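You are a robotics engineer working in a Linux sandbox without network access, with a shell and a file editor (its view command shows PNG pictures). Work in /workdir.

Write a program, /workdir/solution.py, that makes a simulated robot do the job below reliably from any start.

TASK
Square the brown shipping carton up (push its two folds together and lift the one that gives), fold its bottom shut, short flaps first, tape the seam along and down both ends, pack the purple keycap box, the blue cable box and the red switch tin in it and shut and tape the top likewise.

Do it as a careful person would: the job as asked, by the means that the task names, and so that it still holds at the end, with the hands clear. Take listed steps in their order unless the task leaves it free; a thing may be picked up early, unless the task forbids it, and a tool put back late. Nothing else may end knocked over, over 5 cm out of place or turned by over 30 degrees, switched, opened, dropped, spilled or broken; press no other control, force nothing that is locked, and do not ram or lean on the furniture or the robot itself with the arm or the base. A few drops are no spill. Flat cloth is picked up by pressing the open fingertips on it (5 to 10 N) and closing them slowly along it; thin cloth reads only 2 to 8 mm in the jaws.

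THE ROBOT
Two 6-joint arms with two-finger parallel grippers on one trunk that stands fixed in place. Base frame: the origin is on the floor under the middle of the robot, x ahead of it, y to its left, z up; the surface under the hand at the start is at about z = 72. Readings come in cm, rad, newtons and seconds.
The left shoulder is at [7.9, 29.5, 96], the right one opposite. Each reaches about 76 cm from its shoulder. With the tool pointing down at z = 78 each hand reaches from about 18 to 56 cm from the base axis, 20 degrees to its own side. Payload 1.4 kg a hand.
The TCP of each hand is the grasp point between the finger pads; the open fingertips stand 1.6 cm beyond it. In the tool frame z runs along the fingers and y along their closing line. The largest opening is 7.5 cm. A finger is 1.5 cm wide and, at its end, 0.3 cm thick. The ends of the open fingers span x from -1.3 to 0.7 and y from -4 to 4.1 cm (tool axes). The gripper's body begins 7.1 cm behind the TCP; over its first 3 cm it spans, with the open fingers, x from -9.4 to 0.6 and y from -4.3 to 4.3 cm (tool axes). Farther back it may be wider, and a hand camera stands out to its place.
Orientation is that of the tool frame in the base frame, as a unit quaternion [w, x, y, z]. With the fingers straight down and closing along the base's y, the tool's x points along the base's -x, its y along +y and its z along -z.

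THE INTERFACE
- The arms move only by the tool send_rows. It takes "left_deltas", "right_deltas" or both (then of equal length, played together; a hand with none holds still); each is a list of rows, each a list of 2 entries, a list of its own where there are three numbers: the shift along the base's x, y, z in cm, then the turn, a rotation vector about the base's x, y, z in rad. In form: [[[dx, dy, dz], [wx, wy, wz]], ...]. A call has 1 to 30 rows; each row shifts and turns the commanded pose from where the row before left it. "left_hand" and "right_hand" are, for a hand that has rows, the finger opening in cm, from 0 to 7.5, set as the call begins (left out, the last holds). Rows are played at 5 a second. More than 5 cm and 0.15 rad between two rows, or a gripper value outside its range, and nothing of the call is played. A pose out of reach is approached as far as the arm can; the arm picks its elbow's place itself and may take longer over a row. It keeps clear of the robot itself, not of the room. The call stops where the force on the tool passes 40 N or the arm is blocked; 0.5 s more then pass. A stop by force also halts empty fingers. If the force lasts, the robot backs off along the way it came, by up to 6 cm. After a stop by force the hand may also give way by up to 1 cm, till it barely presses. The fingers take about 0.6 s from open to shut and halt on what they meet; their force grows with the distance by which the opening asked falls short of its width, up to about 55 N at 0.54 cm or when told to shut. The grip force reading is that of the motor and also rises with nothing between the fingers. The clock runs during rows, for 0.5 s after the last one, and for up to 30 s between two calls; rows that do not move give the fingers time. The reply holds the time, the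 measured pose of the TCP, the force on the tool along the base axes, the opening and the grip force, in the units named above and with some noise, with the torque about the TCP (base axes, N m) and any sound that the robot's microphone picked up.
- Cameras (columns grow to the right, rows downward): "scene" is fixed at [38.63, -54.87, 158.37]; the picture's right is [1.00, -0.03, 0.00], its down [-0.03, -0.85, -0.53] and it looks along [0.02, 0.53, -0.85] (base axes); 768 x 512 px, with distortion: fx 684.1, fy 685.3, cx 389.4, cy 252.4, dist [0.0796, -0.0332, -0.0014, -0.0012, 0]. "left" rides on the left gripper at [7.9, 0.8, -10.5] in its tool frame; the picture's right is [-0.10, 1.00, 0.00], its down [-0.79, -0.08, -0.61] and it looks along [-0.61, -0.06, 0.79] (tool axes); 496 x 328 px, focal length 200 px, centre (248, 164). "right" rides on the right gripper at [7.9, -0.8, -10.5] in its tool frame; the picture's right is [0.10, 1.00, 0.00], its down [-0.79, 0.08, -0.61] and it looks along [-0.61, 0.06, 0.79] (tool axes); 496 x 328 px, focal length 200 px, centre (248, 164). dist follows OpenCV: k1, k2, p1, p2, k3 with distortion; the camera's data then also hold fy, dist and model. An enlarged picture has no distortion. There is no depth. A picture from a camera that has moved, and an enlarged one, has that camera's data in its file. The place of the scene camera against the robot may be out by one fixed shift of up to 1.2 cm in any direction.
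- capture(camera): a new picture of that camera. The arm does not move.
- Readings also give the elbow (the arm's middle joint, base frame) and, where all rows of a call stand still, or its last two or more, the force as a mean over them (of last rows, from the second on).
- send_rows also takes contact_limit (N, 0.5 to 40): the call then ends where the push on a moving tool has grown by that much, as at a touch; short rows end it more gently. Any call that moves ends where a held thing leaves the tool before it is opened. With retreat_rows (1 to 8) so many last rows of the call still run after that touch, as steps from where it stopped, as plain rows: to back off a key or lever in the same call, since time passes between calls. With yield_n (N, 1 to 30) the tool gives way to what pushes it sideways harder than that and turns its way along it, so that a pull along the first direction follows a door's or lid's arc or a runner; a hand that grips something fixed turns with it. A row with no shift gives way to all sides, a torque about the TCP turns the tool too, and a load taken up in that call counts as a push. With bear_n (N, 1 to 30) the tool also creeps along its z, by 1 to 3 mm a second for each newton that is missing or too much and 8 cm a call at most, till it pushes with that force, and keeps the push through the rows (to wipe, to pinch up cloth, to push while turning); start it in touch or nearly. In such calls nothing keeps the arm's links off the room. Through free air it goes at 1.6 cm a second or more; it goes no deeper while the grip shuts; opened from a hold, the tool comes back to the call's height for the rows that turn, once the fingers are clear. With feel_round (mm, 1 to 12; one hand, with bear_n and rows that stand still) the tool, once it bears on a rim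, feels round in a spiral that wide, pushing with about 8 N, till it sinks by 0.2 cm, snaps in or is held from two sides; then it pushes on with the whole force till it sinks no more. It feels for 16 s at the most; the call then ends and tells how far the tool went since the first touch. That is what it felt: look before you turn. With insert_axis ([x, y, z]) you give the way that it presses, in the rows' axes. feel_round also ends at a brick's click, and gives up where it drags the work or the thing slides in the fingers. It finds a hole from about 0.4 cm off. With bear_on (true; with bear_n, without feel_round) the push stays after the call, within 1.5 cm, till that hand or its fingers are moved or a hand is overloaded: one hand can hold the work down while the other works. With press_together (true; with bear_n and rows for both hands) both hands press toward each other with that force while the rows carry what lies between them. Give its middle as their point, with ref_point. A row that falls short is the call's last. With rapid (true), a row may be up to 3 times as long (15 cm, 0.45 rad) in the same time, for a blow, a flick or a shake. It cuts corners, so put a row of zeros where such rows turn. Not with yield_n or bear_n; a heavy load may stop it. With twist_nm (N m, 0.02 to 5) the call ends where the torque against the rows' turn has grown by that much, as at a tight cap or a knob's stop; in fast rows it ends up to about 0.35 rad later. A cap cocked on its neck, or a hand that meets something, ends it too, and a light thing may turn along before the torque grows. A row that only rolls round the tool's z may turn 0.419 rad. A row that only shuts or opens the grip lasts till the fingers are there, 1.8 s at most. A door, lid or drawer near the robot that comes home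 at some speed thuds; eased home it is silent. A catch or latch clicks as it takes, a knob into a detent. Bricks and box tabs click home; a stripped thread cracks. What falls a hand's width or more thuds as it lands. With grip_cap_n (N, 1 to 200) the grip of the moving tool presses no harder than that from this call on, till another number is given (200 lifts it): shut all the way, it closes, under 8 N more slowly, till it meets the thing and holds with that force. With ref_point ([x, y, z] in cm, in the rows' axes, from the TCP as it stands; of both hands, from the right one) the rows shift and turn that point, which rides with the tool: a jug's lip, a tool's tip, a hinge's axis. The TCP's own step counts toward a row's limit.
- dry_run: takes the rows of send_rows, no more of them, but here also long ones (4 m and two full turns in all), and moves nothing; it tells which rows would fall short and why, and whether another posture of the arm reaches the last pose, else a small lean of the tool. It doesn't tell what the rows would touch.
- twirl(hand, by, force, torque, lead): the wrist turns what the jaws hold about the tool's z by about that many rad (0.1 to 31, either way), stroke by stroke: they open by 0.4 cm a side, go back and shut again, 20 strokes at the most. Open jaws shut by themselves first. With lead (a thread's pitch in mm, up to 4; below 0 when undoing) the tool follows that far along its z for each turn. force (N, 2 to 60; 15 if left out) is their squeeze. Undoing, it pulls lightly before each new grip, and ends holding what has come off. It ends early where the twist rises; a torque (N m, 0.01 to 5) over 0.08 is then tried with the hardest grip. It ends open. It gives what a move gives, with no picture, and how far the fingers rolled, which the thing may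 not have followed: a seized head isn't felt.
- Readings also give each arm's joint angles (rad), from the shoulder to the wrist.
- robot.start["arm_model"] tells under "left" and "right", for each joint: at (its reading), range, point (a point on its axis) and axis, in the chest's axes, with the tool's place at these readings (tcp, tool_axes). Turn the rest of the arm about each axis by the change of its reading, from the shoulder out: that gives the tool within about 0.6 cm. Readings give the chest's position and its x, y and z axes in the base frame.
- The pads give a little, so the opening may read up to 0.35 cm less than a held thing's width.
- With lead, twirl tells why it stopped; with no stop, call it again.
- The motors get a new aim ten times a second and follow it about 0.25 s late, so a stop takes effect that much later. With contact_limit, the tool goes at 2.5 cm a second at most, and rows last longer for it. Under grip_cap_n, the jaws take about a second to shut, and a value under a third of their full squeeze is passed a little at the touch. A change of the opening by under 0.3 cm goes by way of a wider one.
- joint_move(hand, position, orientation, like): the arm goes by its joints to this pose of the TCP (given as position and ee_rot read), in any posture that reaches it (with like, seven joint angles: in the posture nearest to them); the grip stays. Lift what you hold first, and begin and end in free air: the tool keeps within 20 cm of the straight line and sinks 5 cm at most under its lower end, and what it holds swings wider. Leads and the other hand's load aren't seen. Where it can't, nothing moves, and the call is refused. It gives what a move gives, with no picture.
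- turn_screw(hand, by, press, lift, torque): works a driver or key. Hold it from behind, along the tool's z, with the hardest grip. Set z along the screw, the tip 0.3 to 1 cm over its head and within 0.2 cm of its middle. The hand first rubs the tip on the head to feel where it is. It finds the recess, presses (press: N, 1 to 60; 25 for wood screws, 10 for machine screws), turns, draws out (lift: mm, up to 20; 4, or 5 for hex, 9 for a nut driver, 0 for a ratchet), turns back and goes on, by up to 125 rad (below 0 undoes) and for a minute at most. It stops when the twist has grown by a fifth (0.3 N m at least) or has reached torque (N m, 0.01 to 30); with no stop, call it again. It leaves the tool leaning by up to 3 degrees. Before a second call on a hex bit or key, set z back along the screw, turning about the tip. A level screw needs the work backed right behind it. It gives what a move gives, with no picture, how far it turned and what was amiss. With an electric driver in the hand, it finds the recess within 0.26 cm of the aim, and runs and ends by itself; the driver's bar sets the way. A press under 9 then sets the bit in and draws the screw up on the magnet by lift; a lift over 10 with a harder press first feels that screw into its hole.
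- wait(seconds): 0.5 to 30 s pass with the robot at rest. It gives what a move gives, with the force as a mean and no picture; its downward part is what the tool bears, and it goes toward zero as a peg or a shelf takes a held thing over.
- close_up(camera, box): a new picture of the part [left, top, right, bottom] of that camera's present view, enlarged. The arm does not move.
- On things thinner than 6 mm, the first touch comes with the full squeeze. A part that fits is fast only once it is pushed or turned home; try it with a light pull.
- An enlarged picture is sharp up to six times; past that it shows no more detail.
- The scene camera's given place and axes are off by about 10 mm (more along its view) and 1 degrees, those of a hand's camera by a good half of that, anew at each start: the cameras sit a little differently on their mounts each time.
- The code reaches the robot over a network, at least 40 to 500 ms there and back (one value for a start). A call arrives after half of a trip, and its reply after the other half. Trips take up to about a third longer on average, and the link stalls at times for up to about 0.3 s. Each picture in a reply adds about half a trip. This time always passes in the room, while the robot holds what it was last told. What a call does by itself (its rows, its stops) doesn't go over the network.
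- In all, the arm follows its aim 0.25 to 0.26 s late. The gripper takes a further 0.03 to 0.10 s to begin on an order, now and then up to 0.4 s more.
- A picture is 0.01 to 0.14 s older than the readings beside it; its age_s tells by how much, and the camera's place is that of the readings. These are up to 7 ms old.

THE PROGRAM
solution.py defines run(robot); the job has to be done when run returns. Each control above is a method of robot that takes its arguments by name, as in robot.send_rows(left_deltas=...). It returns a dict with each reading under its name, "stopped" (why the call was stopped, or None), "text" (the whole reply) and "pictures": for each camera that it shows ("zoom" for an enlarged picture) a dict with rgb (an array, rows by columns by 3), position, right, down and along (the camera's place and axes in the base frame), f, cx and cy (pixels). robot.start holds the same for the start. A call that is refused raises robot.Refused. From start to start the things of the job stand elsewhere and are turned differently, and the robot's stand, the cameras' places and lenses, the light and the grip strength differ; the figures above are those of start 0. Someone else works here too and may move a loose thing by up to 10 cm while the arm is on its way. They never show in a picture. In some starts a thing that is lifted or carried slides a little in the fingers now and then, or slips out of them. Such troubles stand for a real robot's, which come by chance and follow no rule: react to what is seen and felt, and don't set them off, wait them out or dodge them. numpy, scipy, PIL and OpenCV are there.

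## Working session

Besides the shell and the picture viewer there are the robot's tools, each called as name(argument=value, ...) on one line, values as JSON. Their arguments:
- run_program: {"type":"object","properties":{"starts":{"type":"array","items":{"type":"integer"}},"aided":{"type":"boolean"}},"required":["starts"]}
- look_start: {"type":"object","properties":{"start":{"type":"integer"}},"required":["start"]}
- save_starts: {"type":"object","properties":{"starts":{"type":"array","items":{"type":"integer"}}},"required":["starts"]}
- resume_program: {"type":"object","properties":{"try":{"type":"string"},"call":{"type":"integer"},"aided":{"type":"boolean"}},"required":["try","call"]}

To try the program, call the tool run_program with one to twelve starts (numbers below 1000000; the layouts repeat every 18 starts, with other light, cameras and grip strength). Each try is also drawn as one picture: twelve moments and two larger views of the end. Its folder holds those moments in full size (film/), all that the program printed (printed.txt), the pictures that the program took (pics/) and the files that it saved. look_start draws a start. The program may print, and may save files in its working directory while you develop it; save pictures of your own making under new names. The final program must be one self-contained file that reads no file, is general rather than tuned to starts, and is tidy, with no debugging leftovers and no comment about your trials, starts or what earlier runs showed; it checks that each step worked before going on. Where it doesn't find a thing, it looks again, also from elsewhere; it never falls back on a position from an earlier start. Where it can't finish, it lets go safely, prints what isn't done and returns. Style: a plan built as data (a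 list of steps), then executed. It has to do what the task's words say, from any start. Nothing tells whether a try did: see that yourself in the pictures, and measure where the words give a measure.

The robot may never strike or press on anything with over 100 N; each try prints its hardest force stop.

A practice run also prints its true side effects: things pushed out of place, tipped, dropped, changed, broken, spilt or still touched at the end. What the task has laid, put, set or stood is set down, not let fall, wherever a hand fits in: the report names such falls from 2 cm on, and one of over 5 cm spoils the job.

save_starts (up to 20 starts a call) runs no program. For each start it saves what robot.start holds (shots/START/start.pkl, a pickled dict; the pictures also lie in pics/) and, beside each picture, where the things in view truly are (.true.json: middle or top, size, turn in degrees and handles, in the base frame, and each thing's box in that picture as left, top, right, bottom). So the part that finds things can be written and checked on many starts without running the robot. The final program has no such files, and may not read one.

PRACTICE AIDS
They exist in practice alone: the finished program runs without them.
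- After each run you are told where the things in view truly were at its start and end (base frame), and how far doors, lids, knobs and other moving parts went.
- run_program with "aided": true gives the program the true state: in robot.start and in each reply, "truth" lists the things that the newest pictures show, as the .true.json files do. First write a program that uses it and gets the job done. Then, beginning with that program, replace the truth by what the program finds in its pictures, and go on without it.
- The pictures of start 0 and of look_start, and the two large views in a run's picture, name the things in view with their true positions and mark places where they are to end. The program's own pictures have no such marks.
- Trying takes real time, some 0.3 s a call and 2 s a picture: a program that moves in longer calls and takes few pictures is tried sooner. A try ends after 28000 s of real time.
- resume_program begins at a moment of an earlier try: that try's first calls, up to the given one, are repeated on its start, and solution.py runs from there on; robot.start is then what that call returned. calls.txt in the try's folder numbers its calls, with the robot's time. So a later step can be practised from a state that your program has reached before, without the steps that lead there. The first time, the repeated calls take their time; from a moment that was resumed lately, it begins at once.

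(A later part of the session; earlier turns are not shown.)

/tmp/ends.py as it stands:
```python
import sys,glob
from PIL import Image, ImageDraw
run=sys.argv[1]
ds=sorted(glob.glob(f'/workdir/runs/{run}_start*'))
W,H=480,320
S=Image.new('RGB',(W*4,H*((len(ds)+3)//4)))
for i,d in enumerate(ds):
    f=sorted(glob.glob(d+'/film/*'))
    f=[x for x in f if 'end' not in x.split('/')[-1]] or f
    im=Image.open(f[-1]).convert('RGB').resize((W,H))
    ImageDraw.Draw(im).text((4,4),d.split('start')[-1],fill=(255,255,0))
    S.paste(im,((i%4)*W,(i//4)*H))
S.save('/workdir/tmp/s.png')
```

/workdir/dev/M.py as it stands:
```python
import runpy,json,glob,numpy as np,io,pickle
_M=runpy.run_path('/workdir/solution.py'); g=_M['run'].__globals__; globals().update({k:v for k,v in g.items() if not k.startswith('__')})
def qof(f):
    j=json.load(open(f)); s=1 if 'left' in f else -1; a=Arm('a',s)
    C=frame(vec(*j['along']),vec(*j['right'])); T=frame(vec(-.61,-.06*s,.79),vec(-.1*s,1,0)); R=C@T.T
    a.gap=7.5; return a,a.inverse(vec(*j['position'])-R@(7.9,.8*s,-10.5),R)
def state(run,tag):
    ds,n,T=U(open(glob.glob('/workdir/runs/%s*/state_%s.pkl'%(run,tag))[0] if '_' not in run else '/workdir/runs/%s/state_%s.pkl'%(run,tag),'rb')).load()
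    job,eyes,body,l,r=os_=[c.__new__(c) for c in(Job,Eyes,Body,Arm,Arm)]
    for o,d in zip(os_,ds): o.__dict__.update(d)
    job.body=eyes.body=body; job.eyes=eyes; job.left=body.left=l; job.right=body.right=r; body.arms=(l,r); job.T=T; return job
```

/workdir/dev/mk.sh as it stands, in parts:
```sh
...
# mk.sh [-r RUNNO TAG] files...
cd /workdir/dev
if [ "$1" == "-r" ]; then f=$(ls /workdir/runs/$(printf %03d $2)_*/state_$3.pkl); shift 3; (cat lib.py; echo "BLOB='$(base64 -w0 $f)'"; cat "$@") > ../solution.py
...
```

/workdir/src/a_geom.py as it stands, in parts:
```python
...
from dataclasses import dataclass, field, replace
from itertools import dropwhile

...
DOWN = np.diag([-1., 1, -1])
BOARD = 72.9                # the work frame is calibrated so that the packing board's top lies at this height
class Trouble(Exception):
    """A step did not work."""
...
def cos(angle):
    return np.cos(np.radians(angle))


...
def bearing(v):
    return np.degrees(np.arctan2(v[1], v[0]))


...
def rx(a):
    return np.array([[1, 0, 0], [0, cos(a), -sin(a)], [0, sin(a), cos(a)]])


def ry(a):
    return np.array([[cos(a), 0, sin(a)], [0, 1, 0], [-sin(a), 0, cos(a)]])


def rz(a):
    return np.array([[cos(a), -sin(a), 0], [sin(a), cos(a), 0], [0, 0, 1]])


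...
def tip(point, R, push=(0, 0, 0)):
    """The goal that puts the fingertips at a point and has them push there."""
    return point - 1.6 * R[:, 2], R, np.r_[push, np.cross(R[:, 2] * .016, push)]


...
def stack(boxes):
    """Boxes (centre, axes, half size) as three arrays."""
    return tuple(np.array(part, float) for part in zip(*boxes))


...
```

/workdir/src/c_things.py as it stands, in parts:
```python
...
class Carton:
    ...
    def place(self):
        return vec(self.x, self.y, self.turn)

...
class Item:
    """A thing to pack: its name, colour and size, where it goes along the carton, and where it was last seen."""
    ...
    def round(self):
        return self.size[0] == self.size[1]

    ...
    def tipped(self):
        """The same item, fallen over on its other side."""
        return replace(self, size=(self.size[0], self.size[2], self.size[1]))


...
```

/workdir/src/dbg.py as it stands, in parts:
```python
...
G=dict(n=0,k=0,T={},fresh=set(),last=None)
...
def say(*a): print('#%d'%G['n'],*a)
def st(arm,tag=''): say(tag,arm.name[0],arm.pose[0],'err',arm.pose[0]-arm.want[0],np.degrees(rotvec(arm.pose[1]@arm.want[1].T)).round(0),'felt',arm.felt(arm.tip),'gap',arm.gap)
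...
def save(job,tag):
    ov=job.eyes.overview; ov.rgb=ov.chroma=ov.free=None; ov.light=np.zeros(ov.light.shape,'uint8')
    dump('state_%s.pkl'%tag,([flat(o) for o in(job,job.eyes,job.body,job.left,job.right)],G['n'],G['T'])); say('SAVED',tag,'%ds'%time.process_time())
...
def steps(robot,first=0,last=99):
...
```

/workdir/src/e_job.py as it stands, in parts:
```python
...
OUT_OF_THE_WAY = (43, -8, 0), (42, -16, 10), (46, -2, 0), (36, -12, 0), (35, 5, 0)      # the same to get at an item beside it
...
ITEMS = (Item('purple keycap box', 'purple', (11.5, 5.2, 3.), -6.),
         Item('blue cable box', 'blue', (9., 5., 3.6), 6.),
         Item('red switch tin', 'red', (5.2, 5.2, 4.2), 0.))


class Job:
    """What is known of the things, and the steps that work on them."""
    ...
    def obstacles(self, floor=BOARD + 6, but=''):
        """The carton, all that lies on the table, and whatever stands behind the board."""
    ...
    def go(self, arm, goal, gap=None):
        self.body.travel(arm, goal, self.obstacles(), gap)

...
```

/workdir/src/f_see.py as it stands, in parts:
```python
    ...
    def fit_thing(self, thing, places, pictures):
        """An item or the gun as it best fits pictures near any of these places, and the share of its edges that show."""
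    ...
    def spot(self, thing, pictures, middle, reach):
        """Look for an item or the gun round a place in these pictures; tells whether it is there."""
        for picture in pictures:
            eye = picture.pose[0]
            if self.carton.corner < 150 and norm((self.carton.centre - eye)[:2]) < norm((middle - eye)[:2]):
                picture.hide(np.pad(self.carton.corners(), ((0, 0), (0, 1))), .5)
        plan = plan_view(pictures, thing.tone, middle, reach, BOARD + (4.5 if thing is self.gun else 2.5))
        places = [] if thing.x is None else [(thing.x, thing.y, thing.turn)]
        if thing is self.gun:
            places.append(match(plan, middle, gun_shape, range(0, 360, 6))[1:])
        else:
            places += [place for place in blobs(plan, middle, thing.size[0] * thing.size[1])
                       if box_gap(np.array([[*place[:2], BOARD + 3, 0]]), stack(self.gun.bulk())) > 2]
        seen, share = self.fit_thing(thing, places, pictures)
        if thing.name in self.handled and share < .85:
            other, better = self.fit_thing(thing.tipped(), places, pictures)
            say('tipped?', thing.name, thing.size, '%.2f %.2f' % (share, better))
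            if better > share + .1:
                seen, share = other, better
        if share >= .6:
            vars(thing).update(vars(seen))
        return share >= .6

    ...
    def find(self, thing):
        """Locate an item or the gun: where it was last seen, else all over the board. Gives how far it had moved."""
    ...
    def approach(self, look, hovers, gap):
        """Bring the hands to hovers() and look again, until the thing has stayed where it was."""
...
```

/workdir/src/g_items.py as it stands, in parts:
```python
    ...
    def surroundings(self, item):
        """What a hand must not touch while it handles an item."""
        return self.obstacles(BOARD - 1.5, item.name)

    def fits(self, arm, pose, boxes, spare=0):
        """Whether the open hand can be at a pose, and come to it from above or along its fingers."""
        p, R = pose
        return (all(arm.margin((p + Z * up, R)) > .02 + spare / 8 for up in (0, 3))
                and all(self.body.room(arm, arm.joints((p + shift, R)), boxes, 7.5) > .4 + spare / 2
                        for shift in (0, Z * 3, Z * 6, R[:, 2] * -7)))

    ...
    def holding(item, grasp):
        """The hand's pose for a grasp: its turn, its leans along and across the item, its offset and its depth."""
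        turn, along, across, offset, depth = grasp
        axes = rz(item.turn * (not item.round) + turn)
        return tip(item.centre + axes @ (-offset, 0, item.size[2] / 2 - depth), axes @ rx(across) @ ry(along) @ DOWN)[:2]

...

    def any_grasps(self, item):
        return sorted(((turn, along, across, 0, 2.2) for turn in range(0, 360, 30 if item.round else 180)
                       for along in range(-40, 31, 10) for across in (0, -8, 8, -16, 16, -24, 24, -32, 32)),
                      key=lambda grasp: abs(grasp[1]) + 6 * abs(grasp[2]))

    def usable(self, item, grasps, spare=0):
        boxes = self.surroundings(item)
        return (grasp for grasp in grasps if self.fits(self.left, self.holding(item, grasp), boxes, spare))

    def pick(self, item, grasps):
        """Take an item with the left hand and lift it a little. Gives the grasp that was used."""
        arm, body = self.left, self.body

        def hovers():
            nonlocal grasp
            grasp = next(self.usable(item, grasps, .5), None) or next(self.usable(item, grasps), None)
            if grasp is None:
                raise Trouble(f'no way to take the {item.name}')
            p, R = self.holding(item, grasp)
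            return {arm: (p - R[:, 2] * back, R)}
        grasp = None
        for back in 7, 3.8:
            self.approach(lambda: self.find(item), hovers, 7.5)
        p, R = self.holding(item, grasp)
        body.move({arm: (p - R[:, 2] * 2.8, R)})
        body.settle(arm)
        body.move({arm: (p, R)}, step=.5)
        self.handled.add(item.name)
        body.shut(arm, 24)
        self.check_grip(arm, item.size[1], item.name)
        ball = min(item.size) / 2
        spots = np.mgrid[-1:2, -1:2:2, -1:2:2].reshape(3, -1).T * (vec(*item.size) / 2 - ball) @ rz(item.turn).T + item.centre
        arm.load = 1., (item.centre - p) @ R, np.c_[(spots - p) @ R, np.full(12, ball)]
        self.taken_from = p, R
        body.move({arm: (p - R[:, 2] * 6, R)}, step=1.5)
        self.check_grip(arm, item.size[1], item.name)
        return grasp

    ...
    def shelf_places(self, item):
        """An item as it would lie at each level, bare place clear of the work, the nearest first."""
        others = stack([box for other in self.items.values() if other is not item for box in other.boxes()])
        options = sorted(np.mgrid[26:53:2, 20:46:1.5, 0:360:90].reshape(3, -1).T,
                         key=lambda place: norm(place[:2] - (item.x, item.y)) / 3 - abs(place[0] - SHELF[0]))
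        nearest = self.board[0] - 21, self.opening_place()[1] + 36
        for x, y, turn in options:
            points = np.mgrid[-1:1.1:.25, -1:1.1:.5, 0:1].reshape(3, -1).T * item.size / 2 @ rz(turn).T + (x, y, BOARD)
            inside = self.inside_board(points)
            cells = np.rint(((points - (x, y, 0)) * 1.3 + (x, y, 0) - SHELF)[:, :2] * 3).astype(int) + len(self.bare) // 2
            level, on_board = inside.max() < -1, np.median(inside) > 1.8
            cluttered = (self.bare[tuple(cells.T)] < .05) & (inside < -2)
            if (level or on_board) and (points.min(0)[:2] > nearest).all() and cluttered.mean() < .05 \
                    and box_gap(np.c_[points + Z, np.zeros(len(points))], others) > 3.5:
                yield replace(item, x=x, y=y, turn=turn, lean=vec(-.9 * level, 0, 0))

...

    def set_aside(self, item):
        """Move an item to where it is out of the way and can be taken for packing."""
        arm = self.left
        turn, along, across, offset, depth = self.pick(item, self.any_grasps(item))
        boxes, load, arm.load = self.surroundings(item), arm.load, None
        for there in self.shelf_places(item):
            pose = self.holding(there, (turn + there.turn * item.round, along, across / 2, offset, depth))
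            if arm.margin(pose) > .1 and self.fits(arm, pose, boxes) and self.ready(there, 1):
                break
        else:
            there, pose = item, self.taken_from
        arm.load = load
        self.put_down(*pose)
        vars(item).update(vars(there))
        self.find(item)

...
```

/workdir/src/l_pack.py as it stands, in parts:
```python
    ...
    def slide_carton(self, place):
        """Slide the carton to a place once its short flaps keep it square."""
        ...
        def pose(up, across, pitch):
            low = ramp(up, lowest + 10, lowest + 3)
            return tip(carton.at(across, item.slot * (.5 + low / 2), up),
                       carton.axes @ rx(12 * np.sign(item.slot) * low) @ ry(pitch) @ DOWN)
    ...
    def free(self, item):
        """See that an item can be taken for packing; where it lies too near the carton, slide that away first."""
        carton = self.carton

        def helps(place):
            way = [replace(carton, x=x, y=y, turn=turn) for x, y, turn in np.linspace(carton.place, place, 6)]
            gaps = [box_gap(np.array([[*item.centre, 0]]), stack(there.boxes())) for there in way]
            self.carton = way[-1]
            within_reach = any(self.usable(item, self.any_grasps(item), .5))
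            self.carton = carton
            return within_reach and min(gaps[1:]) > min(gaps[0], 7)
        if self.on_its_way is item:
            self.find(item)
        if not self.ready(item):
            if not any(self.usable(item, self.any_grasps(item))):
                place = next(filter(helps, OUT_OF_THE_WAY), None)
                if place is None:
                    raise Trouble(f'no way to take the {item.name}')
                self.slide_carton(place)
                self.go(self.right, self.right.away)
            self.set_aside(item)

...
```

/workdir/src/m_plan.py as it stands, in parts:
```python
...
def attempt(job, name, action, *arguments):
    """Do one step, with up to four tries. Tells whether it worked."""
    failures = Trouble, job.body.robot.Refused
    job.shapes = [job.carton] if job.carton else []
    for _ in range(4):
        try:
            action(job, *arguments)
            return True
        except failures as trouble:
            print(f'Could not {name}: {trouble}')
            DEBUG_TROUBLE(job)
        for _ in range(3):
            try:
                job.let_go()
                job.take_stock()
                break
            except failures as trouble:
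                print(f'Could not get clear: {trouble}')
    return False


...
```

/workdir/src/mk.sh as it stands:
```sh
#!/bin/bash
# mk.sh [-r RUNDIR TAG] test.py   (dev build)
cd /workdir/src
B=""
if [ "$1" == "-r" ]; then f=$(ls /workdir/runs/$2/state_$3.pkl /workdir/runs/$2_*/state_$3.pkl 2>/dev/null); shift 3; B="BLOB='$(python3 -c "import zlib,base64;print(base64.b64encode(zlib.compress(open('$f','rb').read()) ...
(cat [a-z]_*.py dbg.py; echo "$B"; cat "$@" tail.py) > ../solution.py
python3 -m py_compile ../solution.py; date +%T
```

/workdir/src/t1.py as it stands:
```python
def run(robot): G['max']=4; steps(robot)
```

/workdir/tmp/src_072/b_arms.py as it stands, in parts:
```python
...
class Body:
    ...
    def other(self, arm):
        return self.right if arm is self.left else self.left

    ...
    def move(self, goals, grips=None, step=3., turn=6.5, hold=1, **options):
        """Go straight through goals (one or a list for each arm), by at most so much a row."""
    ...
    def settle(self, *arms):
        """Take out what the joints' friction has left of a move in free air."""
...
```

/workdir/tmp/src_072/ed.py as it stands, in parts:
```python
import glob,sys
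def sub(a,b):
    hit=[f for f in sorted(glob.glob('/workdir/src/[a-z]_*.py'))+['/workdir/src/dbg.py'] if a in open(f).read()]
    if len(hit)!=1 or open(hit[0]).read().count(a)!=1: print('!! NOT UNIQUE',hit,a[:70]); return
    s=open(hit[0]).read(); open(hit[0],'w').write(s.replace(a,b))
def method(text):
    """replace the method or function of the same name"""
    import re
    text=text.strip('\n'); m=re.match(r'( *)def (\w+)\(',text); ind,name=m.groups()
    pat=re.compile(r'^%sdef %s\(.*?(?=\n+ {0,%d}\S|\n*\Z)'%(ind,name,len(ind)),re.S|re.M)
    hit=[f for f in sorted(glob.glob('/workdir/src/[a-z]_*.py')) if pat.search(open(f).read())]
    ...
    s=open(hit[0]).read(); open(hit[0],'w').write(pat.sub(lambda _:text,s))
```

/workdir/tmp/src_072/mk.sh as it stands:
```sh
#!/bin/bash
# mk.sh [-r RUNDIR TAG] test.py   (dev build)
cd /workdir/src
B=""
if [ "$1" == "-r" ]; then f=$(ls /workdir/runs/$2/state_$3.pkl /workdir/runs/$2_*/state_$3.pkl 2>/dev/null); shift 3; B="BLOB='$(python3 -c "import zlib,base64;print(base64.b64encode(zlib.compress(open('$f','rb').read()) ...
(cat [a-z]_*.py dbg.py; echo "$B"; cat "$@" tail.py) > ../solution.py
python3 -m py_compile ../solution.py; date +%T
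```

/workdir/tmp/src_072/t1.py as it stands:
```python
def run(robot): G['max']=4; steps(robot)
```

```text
#140 no way to take the blue cable box [('make_room', 1326), ('set_aside', 1309), ('pick', 1255)]
#153 no way to take the blue cable box [('make_room', 1326), ('set_aside', 1309), ('pick', 1255)]

start 212: the program ran to its end; ended at 1122 s after 645 calls; force stops 0; side effects: none; picture: runs/075_start212/film.png
truly, at the start (base frame, cm): brown shipping carton middle [35.5, -11.6, 73.1], turned -99.0 degrees; purple keycap box middle [35.2, 11.8, 74.4], turned 154.0 degrees; brown shipping carton inside top [31.4, -10.9, 80.7], turned -99.0 degrees; blue cable box middle [49.5, 12.6, 74.7], turned 4.0 degrees; red switch tin middle [54.0, -3.8, 75.0], turned 119.0 degrees; brown shipping carton left bottom flap middle [27.9, -7.3, 73.7], turned to 0.0 degrees (shut 90.0, open 0.0); brown shipping carton left wall middle [36.0, -8.6, 73.7], turned to 2.0 degrees (shut 90.0, open 0.0); brown shipping carton front bottom flap middle [27.0, -10.2, 73.1], turned to 0.0 degrees (shut 90.0, open 0.0); brown shipping carton left top flap middle [44.1, -10.0, 73.7], turned to 0.0 degrees (shut 90.0, open 0.0); brown shipping carton back bottom flap middle [24.6, -25.0, 74.0], turned to 0.0 degrees (shut 90.0, open 0.0); brown shipping carton back wall middle [33.1, -26.4, 74.0], turned to 178.0 degrees (shut 90.0, open 0.0); brown shipping carton front top flap middle [44.0, -13.0, 73.1], turned to 0.0 degrees (shut 90.0, open 0.0); packing board middle [37.9, -24.3, 72.4], turned -92.0 degrees; brown shipping carton right bottom flap middle [24.5, -28.0, 73.3], turned to -0.0 degrees (shut 90.0, open 0.0); brown shipping carton right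 wall middle [32.6, -29.4, 73.3], turned to 2.0 degrees (shut 90.0, open 0.0); brown shipping carton back top flap middle [41.6, -27.8, 74.0], turned to 0.0 degrees (shut 90.0, open 0.0)
truly, at the end (base frame, cm): 
truly, parts that move: brown shipping carton left bottom flap turns from 90 (shut) to 0 (open) degrees: 0 at the start, 0 to 0 on the way, 0 at the end; brown shipping carton left wall turns from 90 (shut) to 0 (open) degrees: 2 at the start, 2 to 2 on the way, 2 at the end; brown shipping carton front bottom flap turns from 90 (shut) to 0 (open) degrees: 0 at the start, 0 to 0 on the way, 0 at the end; brown shipping carton left top flap turns from 90 (shut) to 0 (open) degrees: 0 at the start, 0 to 0 on the way, 0 at the end; brown shipping carton back bottom flap turns from 90 (shut) to 0 (open) degrees: 0 at the start, 0 to 0 on the way, 0 at the end; brown shipping carton back wall turns from 90 (shut) to 0 (open) degrees: 178 at the start, 178 to 178 on the way, 178 at the end; brown shipping carton front top flap turns from 90 (shut) to 0 (open) degrees: 0 at the start, 0 to 0 on the way, 0 at the end; brown shipping carton right bottom flap turns from 90 (shut) to 0 (open) degrees: -0 at the start, -0 to -0 on the way, -0 at the end
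GAVE UP 16 pack the red switch tin
14:493 15:521 clock 1121.9 T?? [ 34.3 -19.   73.5] -9 t0 w178? b 0? 0? 0? 0? t 0? 0? 0? 0?
#152 the red switch tin is not to be seen [('make_room', 1326), ('set_aside', 1320), ('find', 1138)]
#543 the red switch tin is not to be seen [('pack', 1967), ('put_in', 1975), ('pick', 1255)]
#574 the red switch tin is not to be seen [('pack', 1967), ('put_in', 1975), ('pick', 1255)]
#604 the red switch tin is not to be seen [('pack', 1967), ('put_in', 1975), ('pick', 1255)]
#635 the red switch tin is not to be seen [('pack', 1967), ('put_in', 1975), ('pick', 1255)]

start 213: the program ran to its end; ended at 994 s after 541 calls; force stops 0; side effects: oc switches is still touched; picture: runs/075_start213/film.png
truly, at the start (base frame, cm): brown shipping carton middle [44.2, 2.2, 73.1], turned -97.0 degrees; purple keycap box middle [24.3, 26.3, 74.4], turned -11.0 degrees; brown shipping carton inside top [40.0, 2.7, 80.7], turned -97.0 degrees; blue cable box middle [23.3, 9.6, 74.7], turned -172.0 degrees; red switch tin middle [43.3, 25.2, 75.0], turned -83.0 degrees; brown shipping carton back bottom flap middle [33.7, -11.6, 74.0], turned to 0.0 degrees (shut 90.0, open 0.0); brown shipping carton front bottom flap middle [35.6, 3.3, 73.1], turned to 0.0 degrees (shut 90.0, open 0.0); packing board middle [37.0, -5.0, 72.4], turned -89.0 degrees; brown shipping carton left bottom flap middle [36.4, 6.2, 73.7], turned to 0.0 degrees (shut 90.0, open 0.0); brown shipping carton right bottom flap middle [33.7, -14.6, 73.3], turned to -0.0 degrees (shut 90.0, open 0.0); brown shipping carton back wall middle [42.3, -12.7, 74.0], turned to 178.0 degrees (shut 90.0, open 0.0); brown shipping carton left wall middle [44.6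, 5.2, 73.7], turned to 2.0 degrees (shut 90.0, open 0.0); brown shipping carton right wall middle [41.9, -15.7, 73.3], turned to 2.0 degrees (shut 90.0, open 0.0); brown shipping carton back top flap middle [50.8, -13.8, 74.0], turned to 0.0 degrees (shut 90.0, open 0.0); brown shipping carton front top flap middle [52.8, 1.1, 73.1], turned to 0.0 degrees (shut 90.0, open 0.0); brown shipping carton left top flap middle [52.8, 4.1, 73.7], turned to 0.0 degrees (shut 90.0, open 0.0)
truly, at the end (base frame, cm): brown shipping carton middle [47.3, -2.5, 77.9], turned -93.0 degrees; purple keycap box middle [39.0, -8.5, 75.1], turned 179.0 degrees; blue cable box middle [39.2, 3.7, 75.4], turned 179.0 degrees; red switch tin middle [44.8, 25.9, 80.5], turned -92.0 degrees; brown shipping carton left wall middle [40.2, 8.6, 77.9], turned to 89.8 degrees (shut 90.0, open 0.0); brown shipping carton left top flap middle [40.2, 8.6, 86.1], turned to 0.0 degrees (shut 90.0, open 0.0); brown shipping carton left bottom flap middle [40.0, 4.8, 73.4], turned to 89.8 degrees (shut 90.0, open 0.0); folded blue shorts middle [28.5, -82.0, 74.3], turned -89.0 degrees; folded blue shorts middle [27.1, -81.8, 72.7], turned -91.0 degrees; brown shipping carton front top flap middle [47.3, -2.5, 86.5], turned to 0.4 degrees (shut 90.0, open 0.0); brown shipping carton front bottom flap middle [43.5, -2.2, 73.1], turned to 90.1 degrees (shut 90.0, open 0.0); brown shipping carton back bottom flap middle [35.8, -1.8, 73.1], turned to 90.0 degrees (shut 90.0, open 0.0); brown shipping carton back wall middle [32.0, -1.6, 77.9], turned to 90.2 degrees (shut 90.0, open 0.0); brown shipping carton back top flap middle [31.9, -1.6, 86.5], turned to -1.5 degrees (shut 90.0, open 0.0); packing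 board middle [37.0, -5.0, 72.4], turned -89.0 degrees; purple t-shirt middle [58.1, 60.2, 74.4], its own corners (two of the hem, then the upper outer ends) [[51.3, 59.1, 72.1], [53.8, 59.3, 72.2], [61.4, 55.6, 72.1], [50.6, 71.1, 72.1]], the middle of its top edge [62.7, 65.1, 72.2], 20% lying open
truly, parts that move: brown shipping carton back bottom flap turns from 90 (shut) to 0 (open) degrees: 0 at the start, -3.8 to 90.3 on the way, 90 at the end; brown shipping carton front bottom flap turns from 90 (shut) to 0 (open) degrees: 0 at the start, -2.3 to 90.3 on the way, 90.1 at the end; brown shipping carton left bottom flap turns from 90 (shut) to 0 (open) degrees: 0 at the start, -1.9 to 130.7 on the way, 89.8 at the end; brown shipping carton right bottom flap turns from 90 (shut) to 0 (open) degrees: -0 at the start, -0 to 127.8 on the way, 89.8 at the end; brown shipping carton back wall turns from 90 (shut) to 0 (open) degrees: 178 at the start, 45 to 178 on the way, 90.2 at the end; brown shipping carton left wall turns from 90 (shut) to 0 (open) degrees: 2 at the start, 2 to 135 on the way, 89.8 at the end; brown shipping carton right wall turns from 90 (shut) to 0 (open) degrees: 2 at the start, 2 to 135 on the way, 89.8 at the end; brown shipping carton back top flap turns from 90 (shut) to 0 (open) degrees: 0 at the start, -1.5 to 3.8 on the way, -1.5 at the end
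14:468 15:494 clock 993.8 T [39.6 -2.  77.9] -3 t90 w90 b 89? 90 89 90 t -1? -1 0 0
#311 stopped in row 8 (right hand): the held thing left the tool; the commanded pose is now the [('seal', 1842), ('take_gun', 1776), ('move', 367)]
#510 stopped in row 13 (left hand): the held thing left the tool; the commanded pose is now the [('pack', 1967), ('put_in', 1977), ('approach', 1201)]
FAIL #538 ValueError('not enough values to unpack (expected 3, got 0)') [('run', 2204), ('steps', 2163), ('attempt', 2066), ('pack', 1964), ('free', 1956), ('set_aside', 1311), ('shelf_places', 1298), ('box_gap', 111)] T [39.6 -2.  77.9] -3 t90 w90 b 89? 90 89 90 t -1? -1 0 0
```

```bash
cd /workdir; f(){ sed 's/np.float64//g; s/ T[? ].*//; s/\(\.[0-9][0-9]\)[0-9]*/\1/g' | cut -c1-${1:-190}; }; echo 211; grep -v "STEP\|SAVED\| see \|Could not" runs/075_start211/log.txt | f | head -12; echo 212; grep -v "STEP\|SAVED\| see \|Could not" runs/075_start212/log.txt | f 130| sed -n 2,24p; echo 205; grep -A12 "STEP 23" runs/075_start205/log.txt | f 260; ls runs/075_start211/*.jpg runs/075_start212/v0[0-3]*.jpg | xargs -n1 -d'\n' basename | tr '\n' ' '
```

```text
211
#38 cal 17 0.88 [ 39.1 -21.3   1.4  42.2 -21.4   1.2] [ 0.7  0.1  1.1 -5.2  1.2 -4.2] [-0.6 -0.4  1.  -4.1  0.  -0.3]
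#97 TROUBLE #97 the blue cable box is not in the hand [('make_room', 1326), ('set_aside', 1309), ('pick', 1262)]
#124 TROUBLE #124 the blue cable box is not in the hand [('make_room', 1326), ('set_aside', 1309), ('pick', 1262)]
#140 TROUBLE #140 no way to take the blue cable box [('make_room', 1326), ('set_aside', 1309), ('pick', 1255)]
#153 TROUBLE #153 no way to take the blue cable box [('make_room', 1326), ('set_aside', 1309), ('pick', 1255)]
212
#60 topple red switch tin 0.79
#67 spot red  [ 53.9  -5.2 146.3  -0.   -0.1  -0.2] 0.56 35 [54.1, -5.2, 75.5] 101.0
#67 tipped? red switch tin (5.2, 5.2, 4.2) 0.56 1.00
#67 now Item(name='red switch tin', tone='red', size=(5.2, 4.2, 5.2), slot=0.0, x=(53.98), y=(-6.20), turn=(111.22), lean=array([-
#85 spot purp [51.9 21.9  1.3 -0.9 -0.4 -0.6] 0.47 62 [52.1, 23.1, 73.5] -178.0
#85 tipped? purple keycap box (11.5, 5.2, 3.0) 0.81 0.47
#103 spot blue [51.8 31.2  1.2 -0.9 -1.1 -0.1] 0.37 52 [51.4, 32.0, 73.8] 1.0
#103 tipped? blue cable box (9.0, 5.0, 3.6) 0.81 0.37
#106 spot red  [ 54.4  -5.6 138.9  -0.    0.    0.5] 0.50 59 [57.3, 2.0, 76.0] -39.0
#106 spot red  [54.6 -5.1 48.8 -0.   1.   1.7] 0.45 50 [57.3, 2.0, 76.0] -39.0
#106 tipped? red switch tin (5.2, 4.2, 5.2) 0.50 0.45
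#109 spot red  [56.6  2.3 70.7 -0.1  0.4  0.3] 0.52 67 [57.0, 3.7, 75.0] -43.0
#109 spot red  [57.1  3.  81.3 -0.   0.1 -0.1] 0.53 58 [57.0, 3.7, 75.0] -43.0
#109 tipped? red switch tin (5.2, 4.2, 5.2) 0.52 0.53
#112 spot red  [56.6  2.5 68.7 -0.1  0.2  0.5] 0.50 64 [57.0, 3.7, 75.0] -43.0
#112 spot red  [57.1  3.1 72.9 -0.   0.2 -0.1] 0.50 51 [57.0, 3.7, 75.0] -43.0
#112 tipped? red switch tin (5.2, 4.2, 5.2) 0.50 0.50
#115 spot red  [56.6  2.3 72.6 -0.1  0.4  0.1] 0.51 57 [57.0, 3.7, 75.0] -43.0
#115 spot red  [57.2  2.9 85.9 -0.  -0.  -0.1] 0.56 61 [57.0, 3.7, 75.0] -43.0
#115 tipped? red switch tin (5.2, 4.2, 5.2) 0.51 0.56
#118 spot red  [ 56.6   2.  143.6   0.    0.   -0. ] 0.78 21 [57.0, 3.7, 75.0] -43.0
#118 spot red  [55.4  0.4 45.  -0.   0.1  0.1] 0.48 14 [57.0, 3.7, 75.0] -43.0
#118 tipped? red switch tin (5.2, 4.2, 5.2) 0.78 0.00
205
#683 STEP 23 put the tape gun back
#688 spot tape [ 41.5 -59.7  44.4   0.    0.    0. ] 0.89 68 [38.9, -63.9, 75.8] 44.0
  [693] stopped in row 1 (right hand): the force on the tool passed its limit at 40 N (the readings are from after the stop); the commanded pose is now the measured one
Could not put the tape gun back: stopped in row 1 (right hand): the force on the tool passed its limit at 40 N (the readings are from after the stop); the commanded pose is now the measured one
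#693 TROUBLE #693 stopped in row 1 (right hand): the force on the tool passed its limit at 40 N (the reading [('return_gun', 1402), ('have_gun_at', 1391), ('move_gun', 1378)]
#705 see [ 45.5 -16.2  77.9] 43 w90 [86. 85. 86. 85.] 0.98 251
#705 see [ 45.5 -16.2  77.9] 43 w90 [86. 85. 86. 85.] 0.98 251
#710 spot tape [ 41.4 -59.8  43.3   0.    0.    0. ] 0.92 70 [38.8, -63.9, 75.8] 43.0
#724 gun True [ 0.7 -1.  -0. ] 0.19
#724 SAVED 23 30s
#724 STEP 24 take the hands away
#725 SAVED 24 30s
v001_survey.jpg v002_survey.jpg v003_survey.jpg v004_survey.jpg v005_fail97.jpg v006_fail97.jpg v007_fail97.jpg v008_c111.jpg v009_c111.jpg v010_c111.jpg v011_c111.jpg v012_fail124.jpg v013_fail124.jpg v014_fail124.jpg v015_c137.jpg v016_c137.jpg v017_c137.jpg v018_c137.jpg v019_fail140.jpg v020_fail140.jpg v021_fail140.jpg v022_c153.jpg v023_c153.jpg v024_c153.jpg v025_c153.jpg v026_fail153.jpg v027_fail153.jpg v028_fail153.jpg v029_c164.jpg v030_c164.jpg v031_c164.jpg v032_c164.jpg v001_survey.jpg v002_survey.jpg v003_survey.jpg v004_survey.jpg v005_red .jpg v006_purp.jpg v007_purp.jpg v008_blue.jpg v009_blue.jpg v010_red .jpg v011_red .jpg v012_red .jpg v013_red .jpg v014_red .jpg v015_red .jpg v016_red .jpg v017_red .jpg v018_red .jpg v019_red .jpg v020_red .jpg v021_red .jpg v022_red .jpg v023_red .jpg v024_red .jpg v025_red .jpg v026_red .jpg v027_red .jpg v028_red .jpg v029_red .jpg v030_red .jpg v031_red .jpg v032_red .jpg v033_red .jpg v034_red .jpg v035_red .jpg v036_red .jpg v037_red .jpg v038_red .jpg v039_red .jpg 
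```

```bash
cd /workdir; sed -n 686,696p runs/075_start205/calls.txt | tr '\n' ';'; ls runs/075_start211/pics/*.png | xargs -n1 basename | sed -n 40,54p | tr '\n' ' '; cat > /tmp/sh.py <<'E'
import sys,glob
from PIL import Image, ImageDraw
cols,W=int(sys.argv[1]),int(sys.argv[2]); H=W*2//3
fs=[f for a in sys.argv[3:] for f in sorted(glob.glob('/workdir/runs/'+a))]
S=Image.new('RGB',(W*cols,H*((len(fs)+cols-1)//cols)))
for i,f in enumerate(fs):
    im=Image.open(f).convert('RGB').resize((W,H)); ImageDraw.Draw(im).text((4,4),f.split('start')[-1],fill=(255,255,0))
    S.paste(im,((i%cols)*W,(i//cols)*H))
S.save('/workdir/tmp/s.png'); print(len(fs))
E
cp /tmp/sh.py dev/sh.py; cp /tmp/ends.py dev/ends.py; python3 dev/sh.py 3 480 '075_start205/v*fail693*' '075_start211/v00[56]*' '075_start211/v013*'
```

```text
686 1516.7 s send_rows;687 1517.2 s close_up;688 1517.8 s capture;689 1519.5 s send_rows;690 1520.9 s send_rows;691 1522.8 s send_rows;692 1524.3 s send_rows;693 1525.5 s send_rows;694 1525.9 s close_up;695 1526.5 s capture;696 1527.1 s capture;108_left.png 112_zoom.png 113_left.png 119_zoom.png 120_left.png 121_right.png 128_zoom.png 131_left.png 136_zoom.png 137_left.png 139_zoom.png 140_left.png 143_zoom.png 144_left.png 149_zoom.png 6
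```

View /workdir/tmp/s.png

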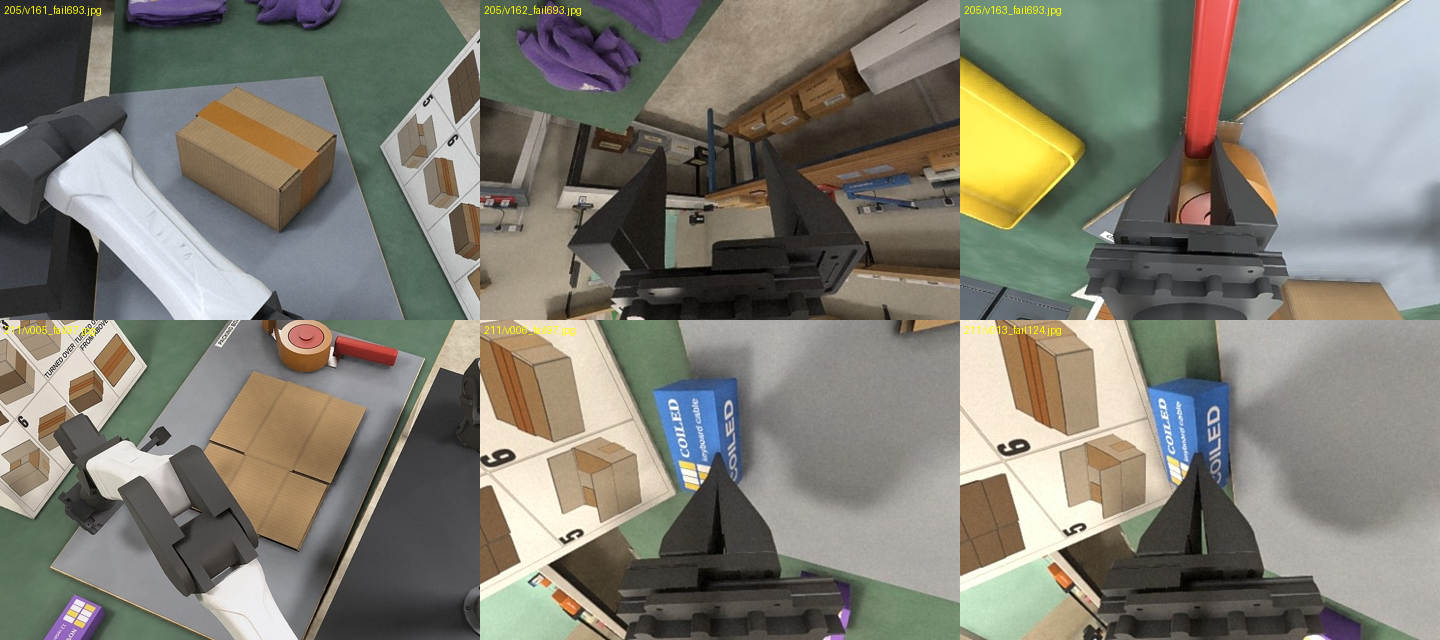

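```bash
cd /workdir; python3 dev/sh.py 3 480 '075_start212/v010*' '075_start212/v011*' '075_start212/v014*' '075_start212/v015*' '075_start212/v017*' '075_start212/film/11*'; grep -v "STEP\|SAVED\| see \|Could not" runs/075_start212/log.txt | sed 's/ T[? ].*//' | cut -c1-120| sed -n 25,36p
```

```text
6
#121 spot red  [ 57.    2.6 146.1  -0.1   0.1  -0.2] 0.41 44 [57.0, 3.7, 75.0] -43.0
#121 spot red  [ 57.1   3.  143.6  -0.1   0.1  -0.1] 0.62 72 [57.0, 3.7, 75.0] -43.0
#121 tipped? red switch tin (5.2, 4.2, 5.2) 0.41 0.62
#125 spot red  [ 57.2   3.1 143.6  -0.1   0.1  -0.2] 0.70 63 [57.0, 3.7, 75.0] -43.0
#125 spot red  [ 56.6   1.6 227.4  -0.   -0.3  -0.6] 0.38 38 [57.0, 3.7, 75.0] -43.0
#125 tipped? red switch tin (5.2, 5.2, 4.2) 0.70 0.38
#137 spot red  [ 26.3  23.1 270.   -0.8   0.   -0. ] 0.58 65 [26.1, 23.7, 74.1] -133.0
#137 spot red  [ 26.4  23.5 274.6  -0.9   0.1  -0.3] 0.40 53 [26.1, 23.7, 74.1] -133.0
#137 tipped? red switch tin (5.2, 5.2, 4.2) 0.58 0.40
#140 spot red  [ 26.5  23.6 270.   -0.9   0.   -0. ] 0.42 37 [26.1, 23.7, 74.1] -133.0
#140 spot red  [ 26.2  23.  354.3  -0.9  -0.   -0.1] 0.37 41 [26.1, 23.7, 74.1] -133.0
#140 tipped? red switch tin (5.2, 5.2, 4.2) 0.42 0.37
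```

View /workdir/tmp/s.png

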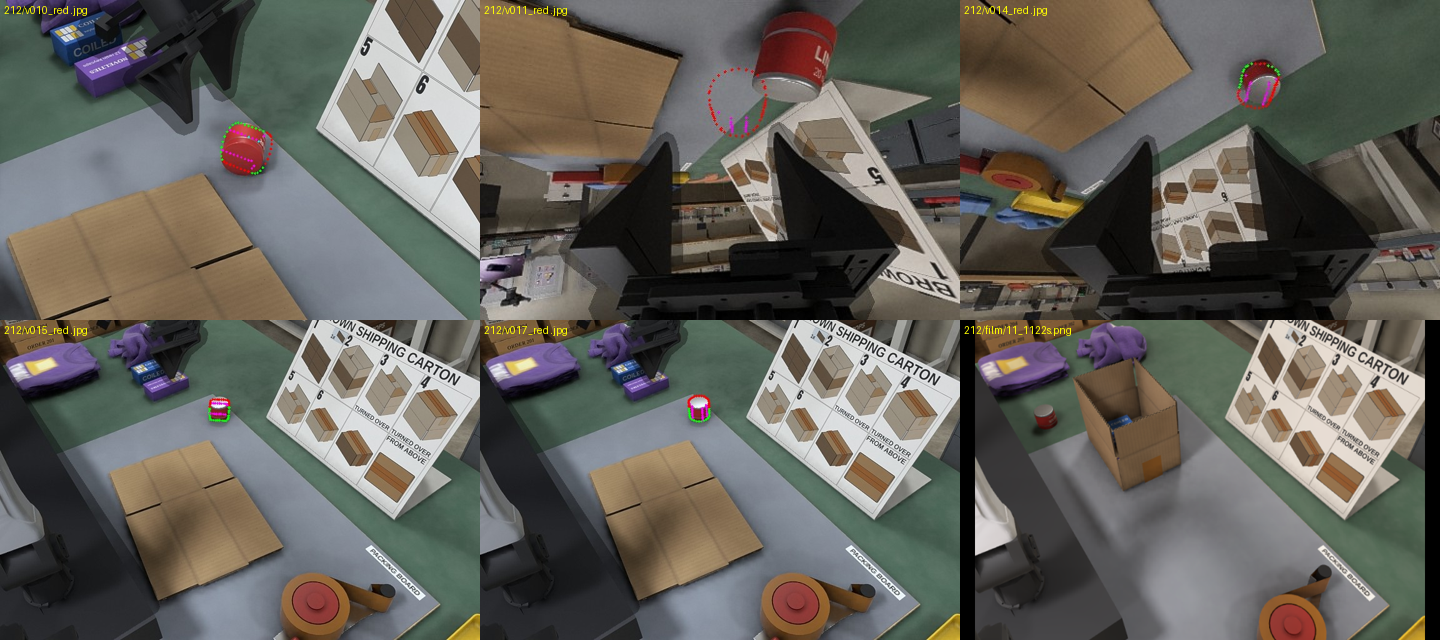

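```bash
cd /workdir/src; cat > /tmp/e.py <<'E'
from ed import *
sub('''            other, better = self.fit_thing(thing.tipped(), places, pictures)
            say('tipped?', thing.name, thing.size, '%.2f %.2f' % (share, better))
            if better > share + .1:
                seen, share = other, better
''','''            fits = (seen, share), self.fit_thing(thing.tipped(), places, pictures)
            say('tipped?', thing.name, thing.size, '%.2f %.2f' % (share, fits[1][1]))
            seen, share = max(((item, shown + BARE_BOTTOM * item.round) for item, shown in fits), key=lambda fit: fit[1])
''')
sub('''         Item('red switch tin', 'red', (5.2, 5.2, 4.2), 0.))
''','''         Item('red switch tin', 'red', (5.2, 5.2, 4.2), 0.))
BARE_BOTTOM = .18                   # so much less of the tin's outline is red when it stands on its lid
''')
sub('''        others = stack([box for other in self.items.values() if other is not item for box in other.boxes()])
''','''        others = self.obstacles(BOARD - 10, item.name)
''')
method('''
    def any_grasps(self, item, slant=24):
        """Grasps in the middle, the most upright first; the closing line may slant by so much."""
        return sorted(((turn, along, across, 0, 2.2) for turn in range(0, 360, 30 if item.round else 180)
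                       for along in range(-40, 31, 10) for across in range(-slant, slant + 1, 8)),
                      key=lambda grasp: abs(grasp[1]) + 6 * abs(grasp[2]))
''')
sub('''    def set_aside(self, item):
        """Move an item to where it is out of the way and can be taken for packing."""
        arm = self.left
''','''    def hooking(self, item):
        """The left hand's best way down behind an item, toward the shoulder and up again, and how easy that is."""
        def way(swing, lean, roll):
            axes = rz(bearing(item.centre - self.left.base) + swing)
            out, R = axes[:, 0], axes @ ry(-lean) @ rz(roll) @ DOWN
            edge = item.centre + Z * item.size[2] / 2 + out * max(np.abs(out @ turn) @ half for _, turn, half in item.boxes())
            poses = [tip(edge + out * behind + R[:, 2] * down / cos(lean), R)
                     for behind, down in ((2.2, -3), (2.2, 2), (-6, 2), (-4, 2), (-4, -4))]
            ease = self.ease(self.left, poses[:3], boxes, 3)
            return min(ease, 1) - lean / 80 - (abs(swing) + abs(roll)) / 200, ease, poses
        boxes = self.surroundings(item)
        return max((way(*option) for option in np.mgrid[-30:31:15, 20:56:5, -30:31:30].reshape(3, -1).T), key=lambda w: w[0])[1:]

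    def draw_near(self, item):
        """Draw an item that lies too far out for a sure grasp nearer with the fingertips."""
        arm, body = self.left, self.body
        for _ in range(3):
            if any(self.usable(item, self.any_grasps(item, 16), .5)) or self.hooking(item)[0] < .3:
                return
            self.approach(lambda: self.find(item), lambda: {arm: self.hooking(item)[1][0]}, 3)
            body.settle(arm)
            body.move({arm: self.hooking(item)[1]}, step=1)
            self.find(item)
            say('drawn', item.centre, item.turn, G['T'].get(item.name, {}).get('centre'))

    def set_aside(self, item):
        """Move an item to where it is out of the way and can be taken for packing."""
        arm = self.left
        self.draw_near(item)
''')
sub('''                place = next(filter(helps, OUT_OF_THE_WAY), None)
                if place is None:
                    raise Trouble(f'no way to take the {item.name}')
                self.slide_carton(place)
                self.go(self.right, self.right.away)
''','''                for place in islice(filter(helps, OUT_OF_THE_WAY), 1):
                    self.slide_carton(place)
                    self.go(self.right, self.right.away)
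''')
sub("from itertools import dropwhile","from itertools import dropwhile, islice")
sub('''    failures = Trouble, job.body.robot.Refused
''','')
sub('''        except failures as trouble:
            print(f'Could not {name}''','''        except Exception as trouble:
            print(f'Could not {name}''')
sub("except failures as trouble:","except Exception as trouble:")
sub('''"""The left hand's best way down behind an item, toward the shoulder and up again, and how easy that is."""''','''"""How easy the left hand's best way down behind an item, toward the shoulder and up again is, and that way."""''')
E
PYTHONPATH=.:$PYTHONPATH python3 /tmp/e.py; ./mk.sh t1.py; cd /workdir; cat > /tmp/a.py <<'E'
import sys; sys.path.insert(0,'/workdir/dev')
from M import *
from multiprocessing import Pool
jobs={}
for r,p in (('075_start211',(52,26,90)),('074_start200',(52,26,0))):
    job=jobs[r]=state(r,'1'); job.handled=set()
    for a in job.body.arms: a.q=a.rest
    vars(job.items['purple keycap box']).update(x=p[0],y=p[1],turn=p[2]); vars(job.items['red switch tin']).update(x=27,y=30)
    b=job.items['blue cable box']; t=time.time(); e,w=job.hooking(b); print(r,b.centre,e,w[1][0],np.degrees(np.arccos(-w[1][1][2,2])),time.time()-t)
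def one(a):
    r,x,y=a; job=jobs[r]; it=replace(job.items['blue cable box'],x=x,y=y)
    if any(job.usable(it,job.any_grasps(it,16),.5)): return '.'
    return 'h' if job.hooking(it)[0]>=.3 else 's' if any(job.usable(it,job.any_grasps(it))) else '#'
with Pool(4) as p:
    for x in range(74,48,-3): print(x,' | '.join(''.join(p.map(one,[(r,x,y) for y in range(18,-16,-3)])) for r in jobs))
E
OMP_NUM_THREADS=1 python3 /tmp/a.py
```

```text
11:34:45
075_start211 [58.9  2.5 74.7] 1.0012275084989632 [64.8  1.2 75.5] 50.0 0.14542841911315918
074_start200 [65.9 14.8 74.7] 1.3044204282857075 [72.8 13.  75.4] 54.99999999999999 0.13407254219055176
74 ############ | ############
71 ############ | ############
68 ############ | hh##########
65 hh########## | hhhhsss#####
62 hhhhss###### | ......s#####
59 .....hsss### | ......h#####
56 ........ss## | ......h#####
53 ........h### | ......h#####
50 ........#### | ......hh####
```

```bash
cd /workdir; cat > /tmp/a.py <<'E'
import sys; sys.path.insert(0,'/workdir/dev')
from M import *
job=state('075_start211','1')
for n in (108,113,120,137,140,144,150):
    try: a,q=qof('/workdir/runs/075_start211/pics/%d_left.json'%n)
    except Exception: continue
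    p,R=job.left.place(q); print(n,p+1.6*R[:,2],(R[:,2]*100).round(),(R[:,1]*100).round(),q.round(2).tolist())
E
python3 /tmp/a.py; python3 dev/sh.py 3 480 '075_start211/pics/108_left.png' '075_start211/pics/113_left.png' '075_start211/pics/120_left.png' '075_start211/pics/137_left.png' '075_start211/pics/144_left.png' '075_start211/pics/150_left.png'
```

```text
108 [56.3  3.  80.7] [ 40.  -8. -91.] [-90.  16. -41.] [-0.44, 0.92, 1.17, 0.71, 0.07, -1.73]
113 [56.7  2.9 77.3] [ 39.  -8. -92.] [-90.  18. -40.] [-0.43, 1.01, 1.15, 0.66, 0.06, -1.71]
120 [60.2  2.2 75.5] [ 44.  -8. -89.] [-88.  15. -45.] [-0.42, 1.15, 0.98, 0.63, 0.08, -1.72]
137 [55.9  3.3 80.4] [ 40.  -7. -91.] [-90.  16. -40.] [-0.44, 0.91, 1.2, 0.7, 0.08, -1.73]
140 [59.   2.6 80.3] [ 53.  -6. -85.] [-84.   9. -53.] [-0.45, 0.93, 1.24, 0.51, 0.15, -1.78]
144 [60.2  2.1 77.3] [ 52.  -7. -85.] [-84.  11. -53.] [-0.44, 1.04, 1.15, 0.49, 0.14, -1.76]
150 [63.8  1.5 75.4] [ 56.  -8. -83.] [-82.   9. -56.] [-0.43, 1.22, 0.91, 0.5, 0.14, -1.75]
6
```

View /workdir/tmp/s.png

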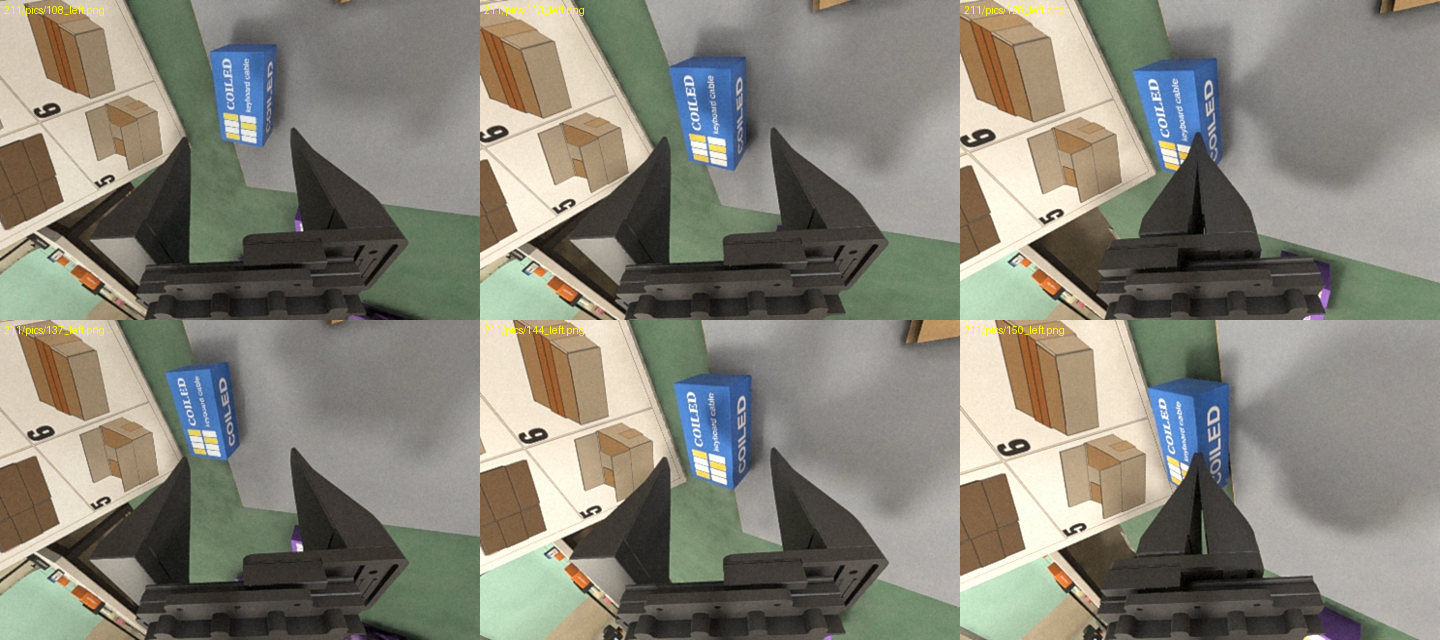

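```bash
cd /workdir/src; cat > /tmp/e.py <<'E'
from ed import *
import re
s=open('g_items.py').read()
s=s[:s.index('    def hooking(')]+s[s.index('    def set_aside('):]
s=s.replace("        self.draw_near(item)\n","")
open('g_items.py','w').write(s)
method('''
    def any_grasps(self, item):
        """Grasps in the middle, those with a level closing line first."""
        return sorted(((turn, along, across, 0, 2.2) for turn in range(0, 360, 30 if item.round else 180)
                       for along in range(-40, 31, 10) for across in range(-32, 33, 8 if item.round else 4)),
                      key=lambda grasp: abs(grasp[1]) + 6 * abs(grasp[2]))
''')
sub("axes @ (-offset, 0, item.size[2] / 2 - depth), axes @ rx(across)","axes @ (-offset, across / 50, item.size[2] / 2 - depth), axes @ rx(across)")
sub('''        body.move({arm: (p, R)}, step=.5)
        self.handled''','''        body.move({arm: (p, R)}, step=.5)
        st(arm, grasp)
        for _ in range(2):
            if arm.pose[0][2] > p[2] + .3:
                body.settle(arm)
                st(arm)
        self.handled''')
E
PYTHONPATH=.:$PYTHONPATH python3 /tmp/e.py; cat > t2.py <<'E'
def run(robot): G['max']=4; steps(robot,0,2)
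E
./mk.sh t2.py; cd ..; python3 - <<'E'
import sys; sys.path.insert(0,'/workdir/dev')
from M import *
it=replace(ITEMS[1],x=50,y=0,turn=90)
p,R=Job.holding(it,(0,0,-24,0,2.2)); print(p+1.6*R[:,2],R[:,2])
E
```

```text
11:35:38
[50.5 -0.  74.3] [ 0.4 -0.  -0.9]
```

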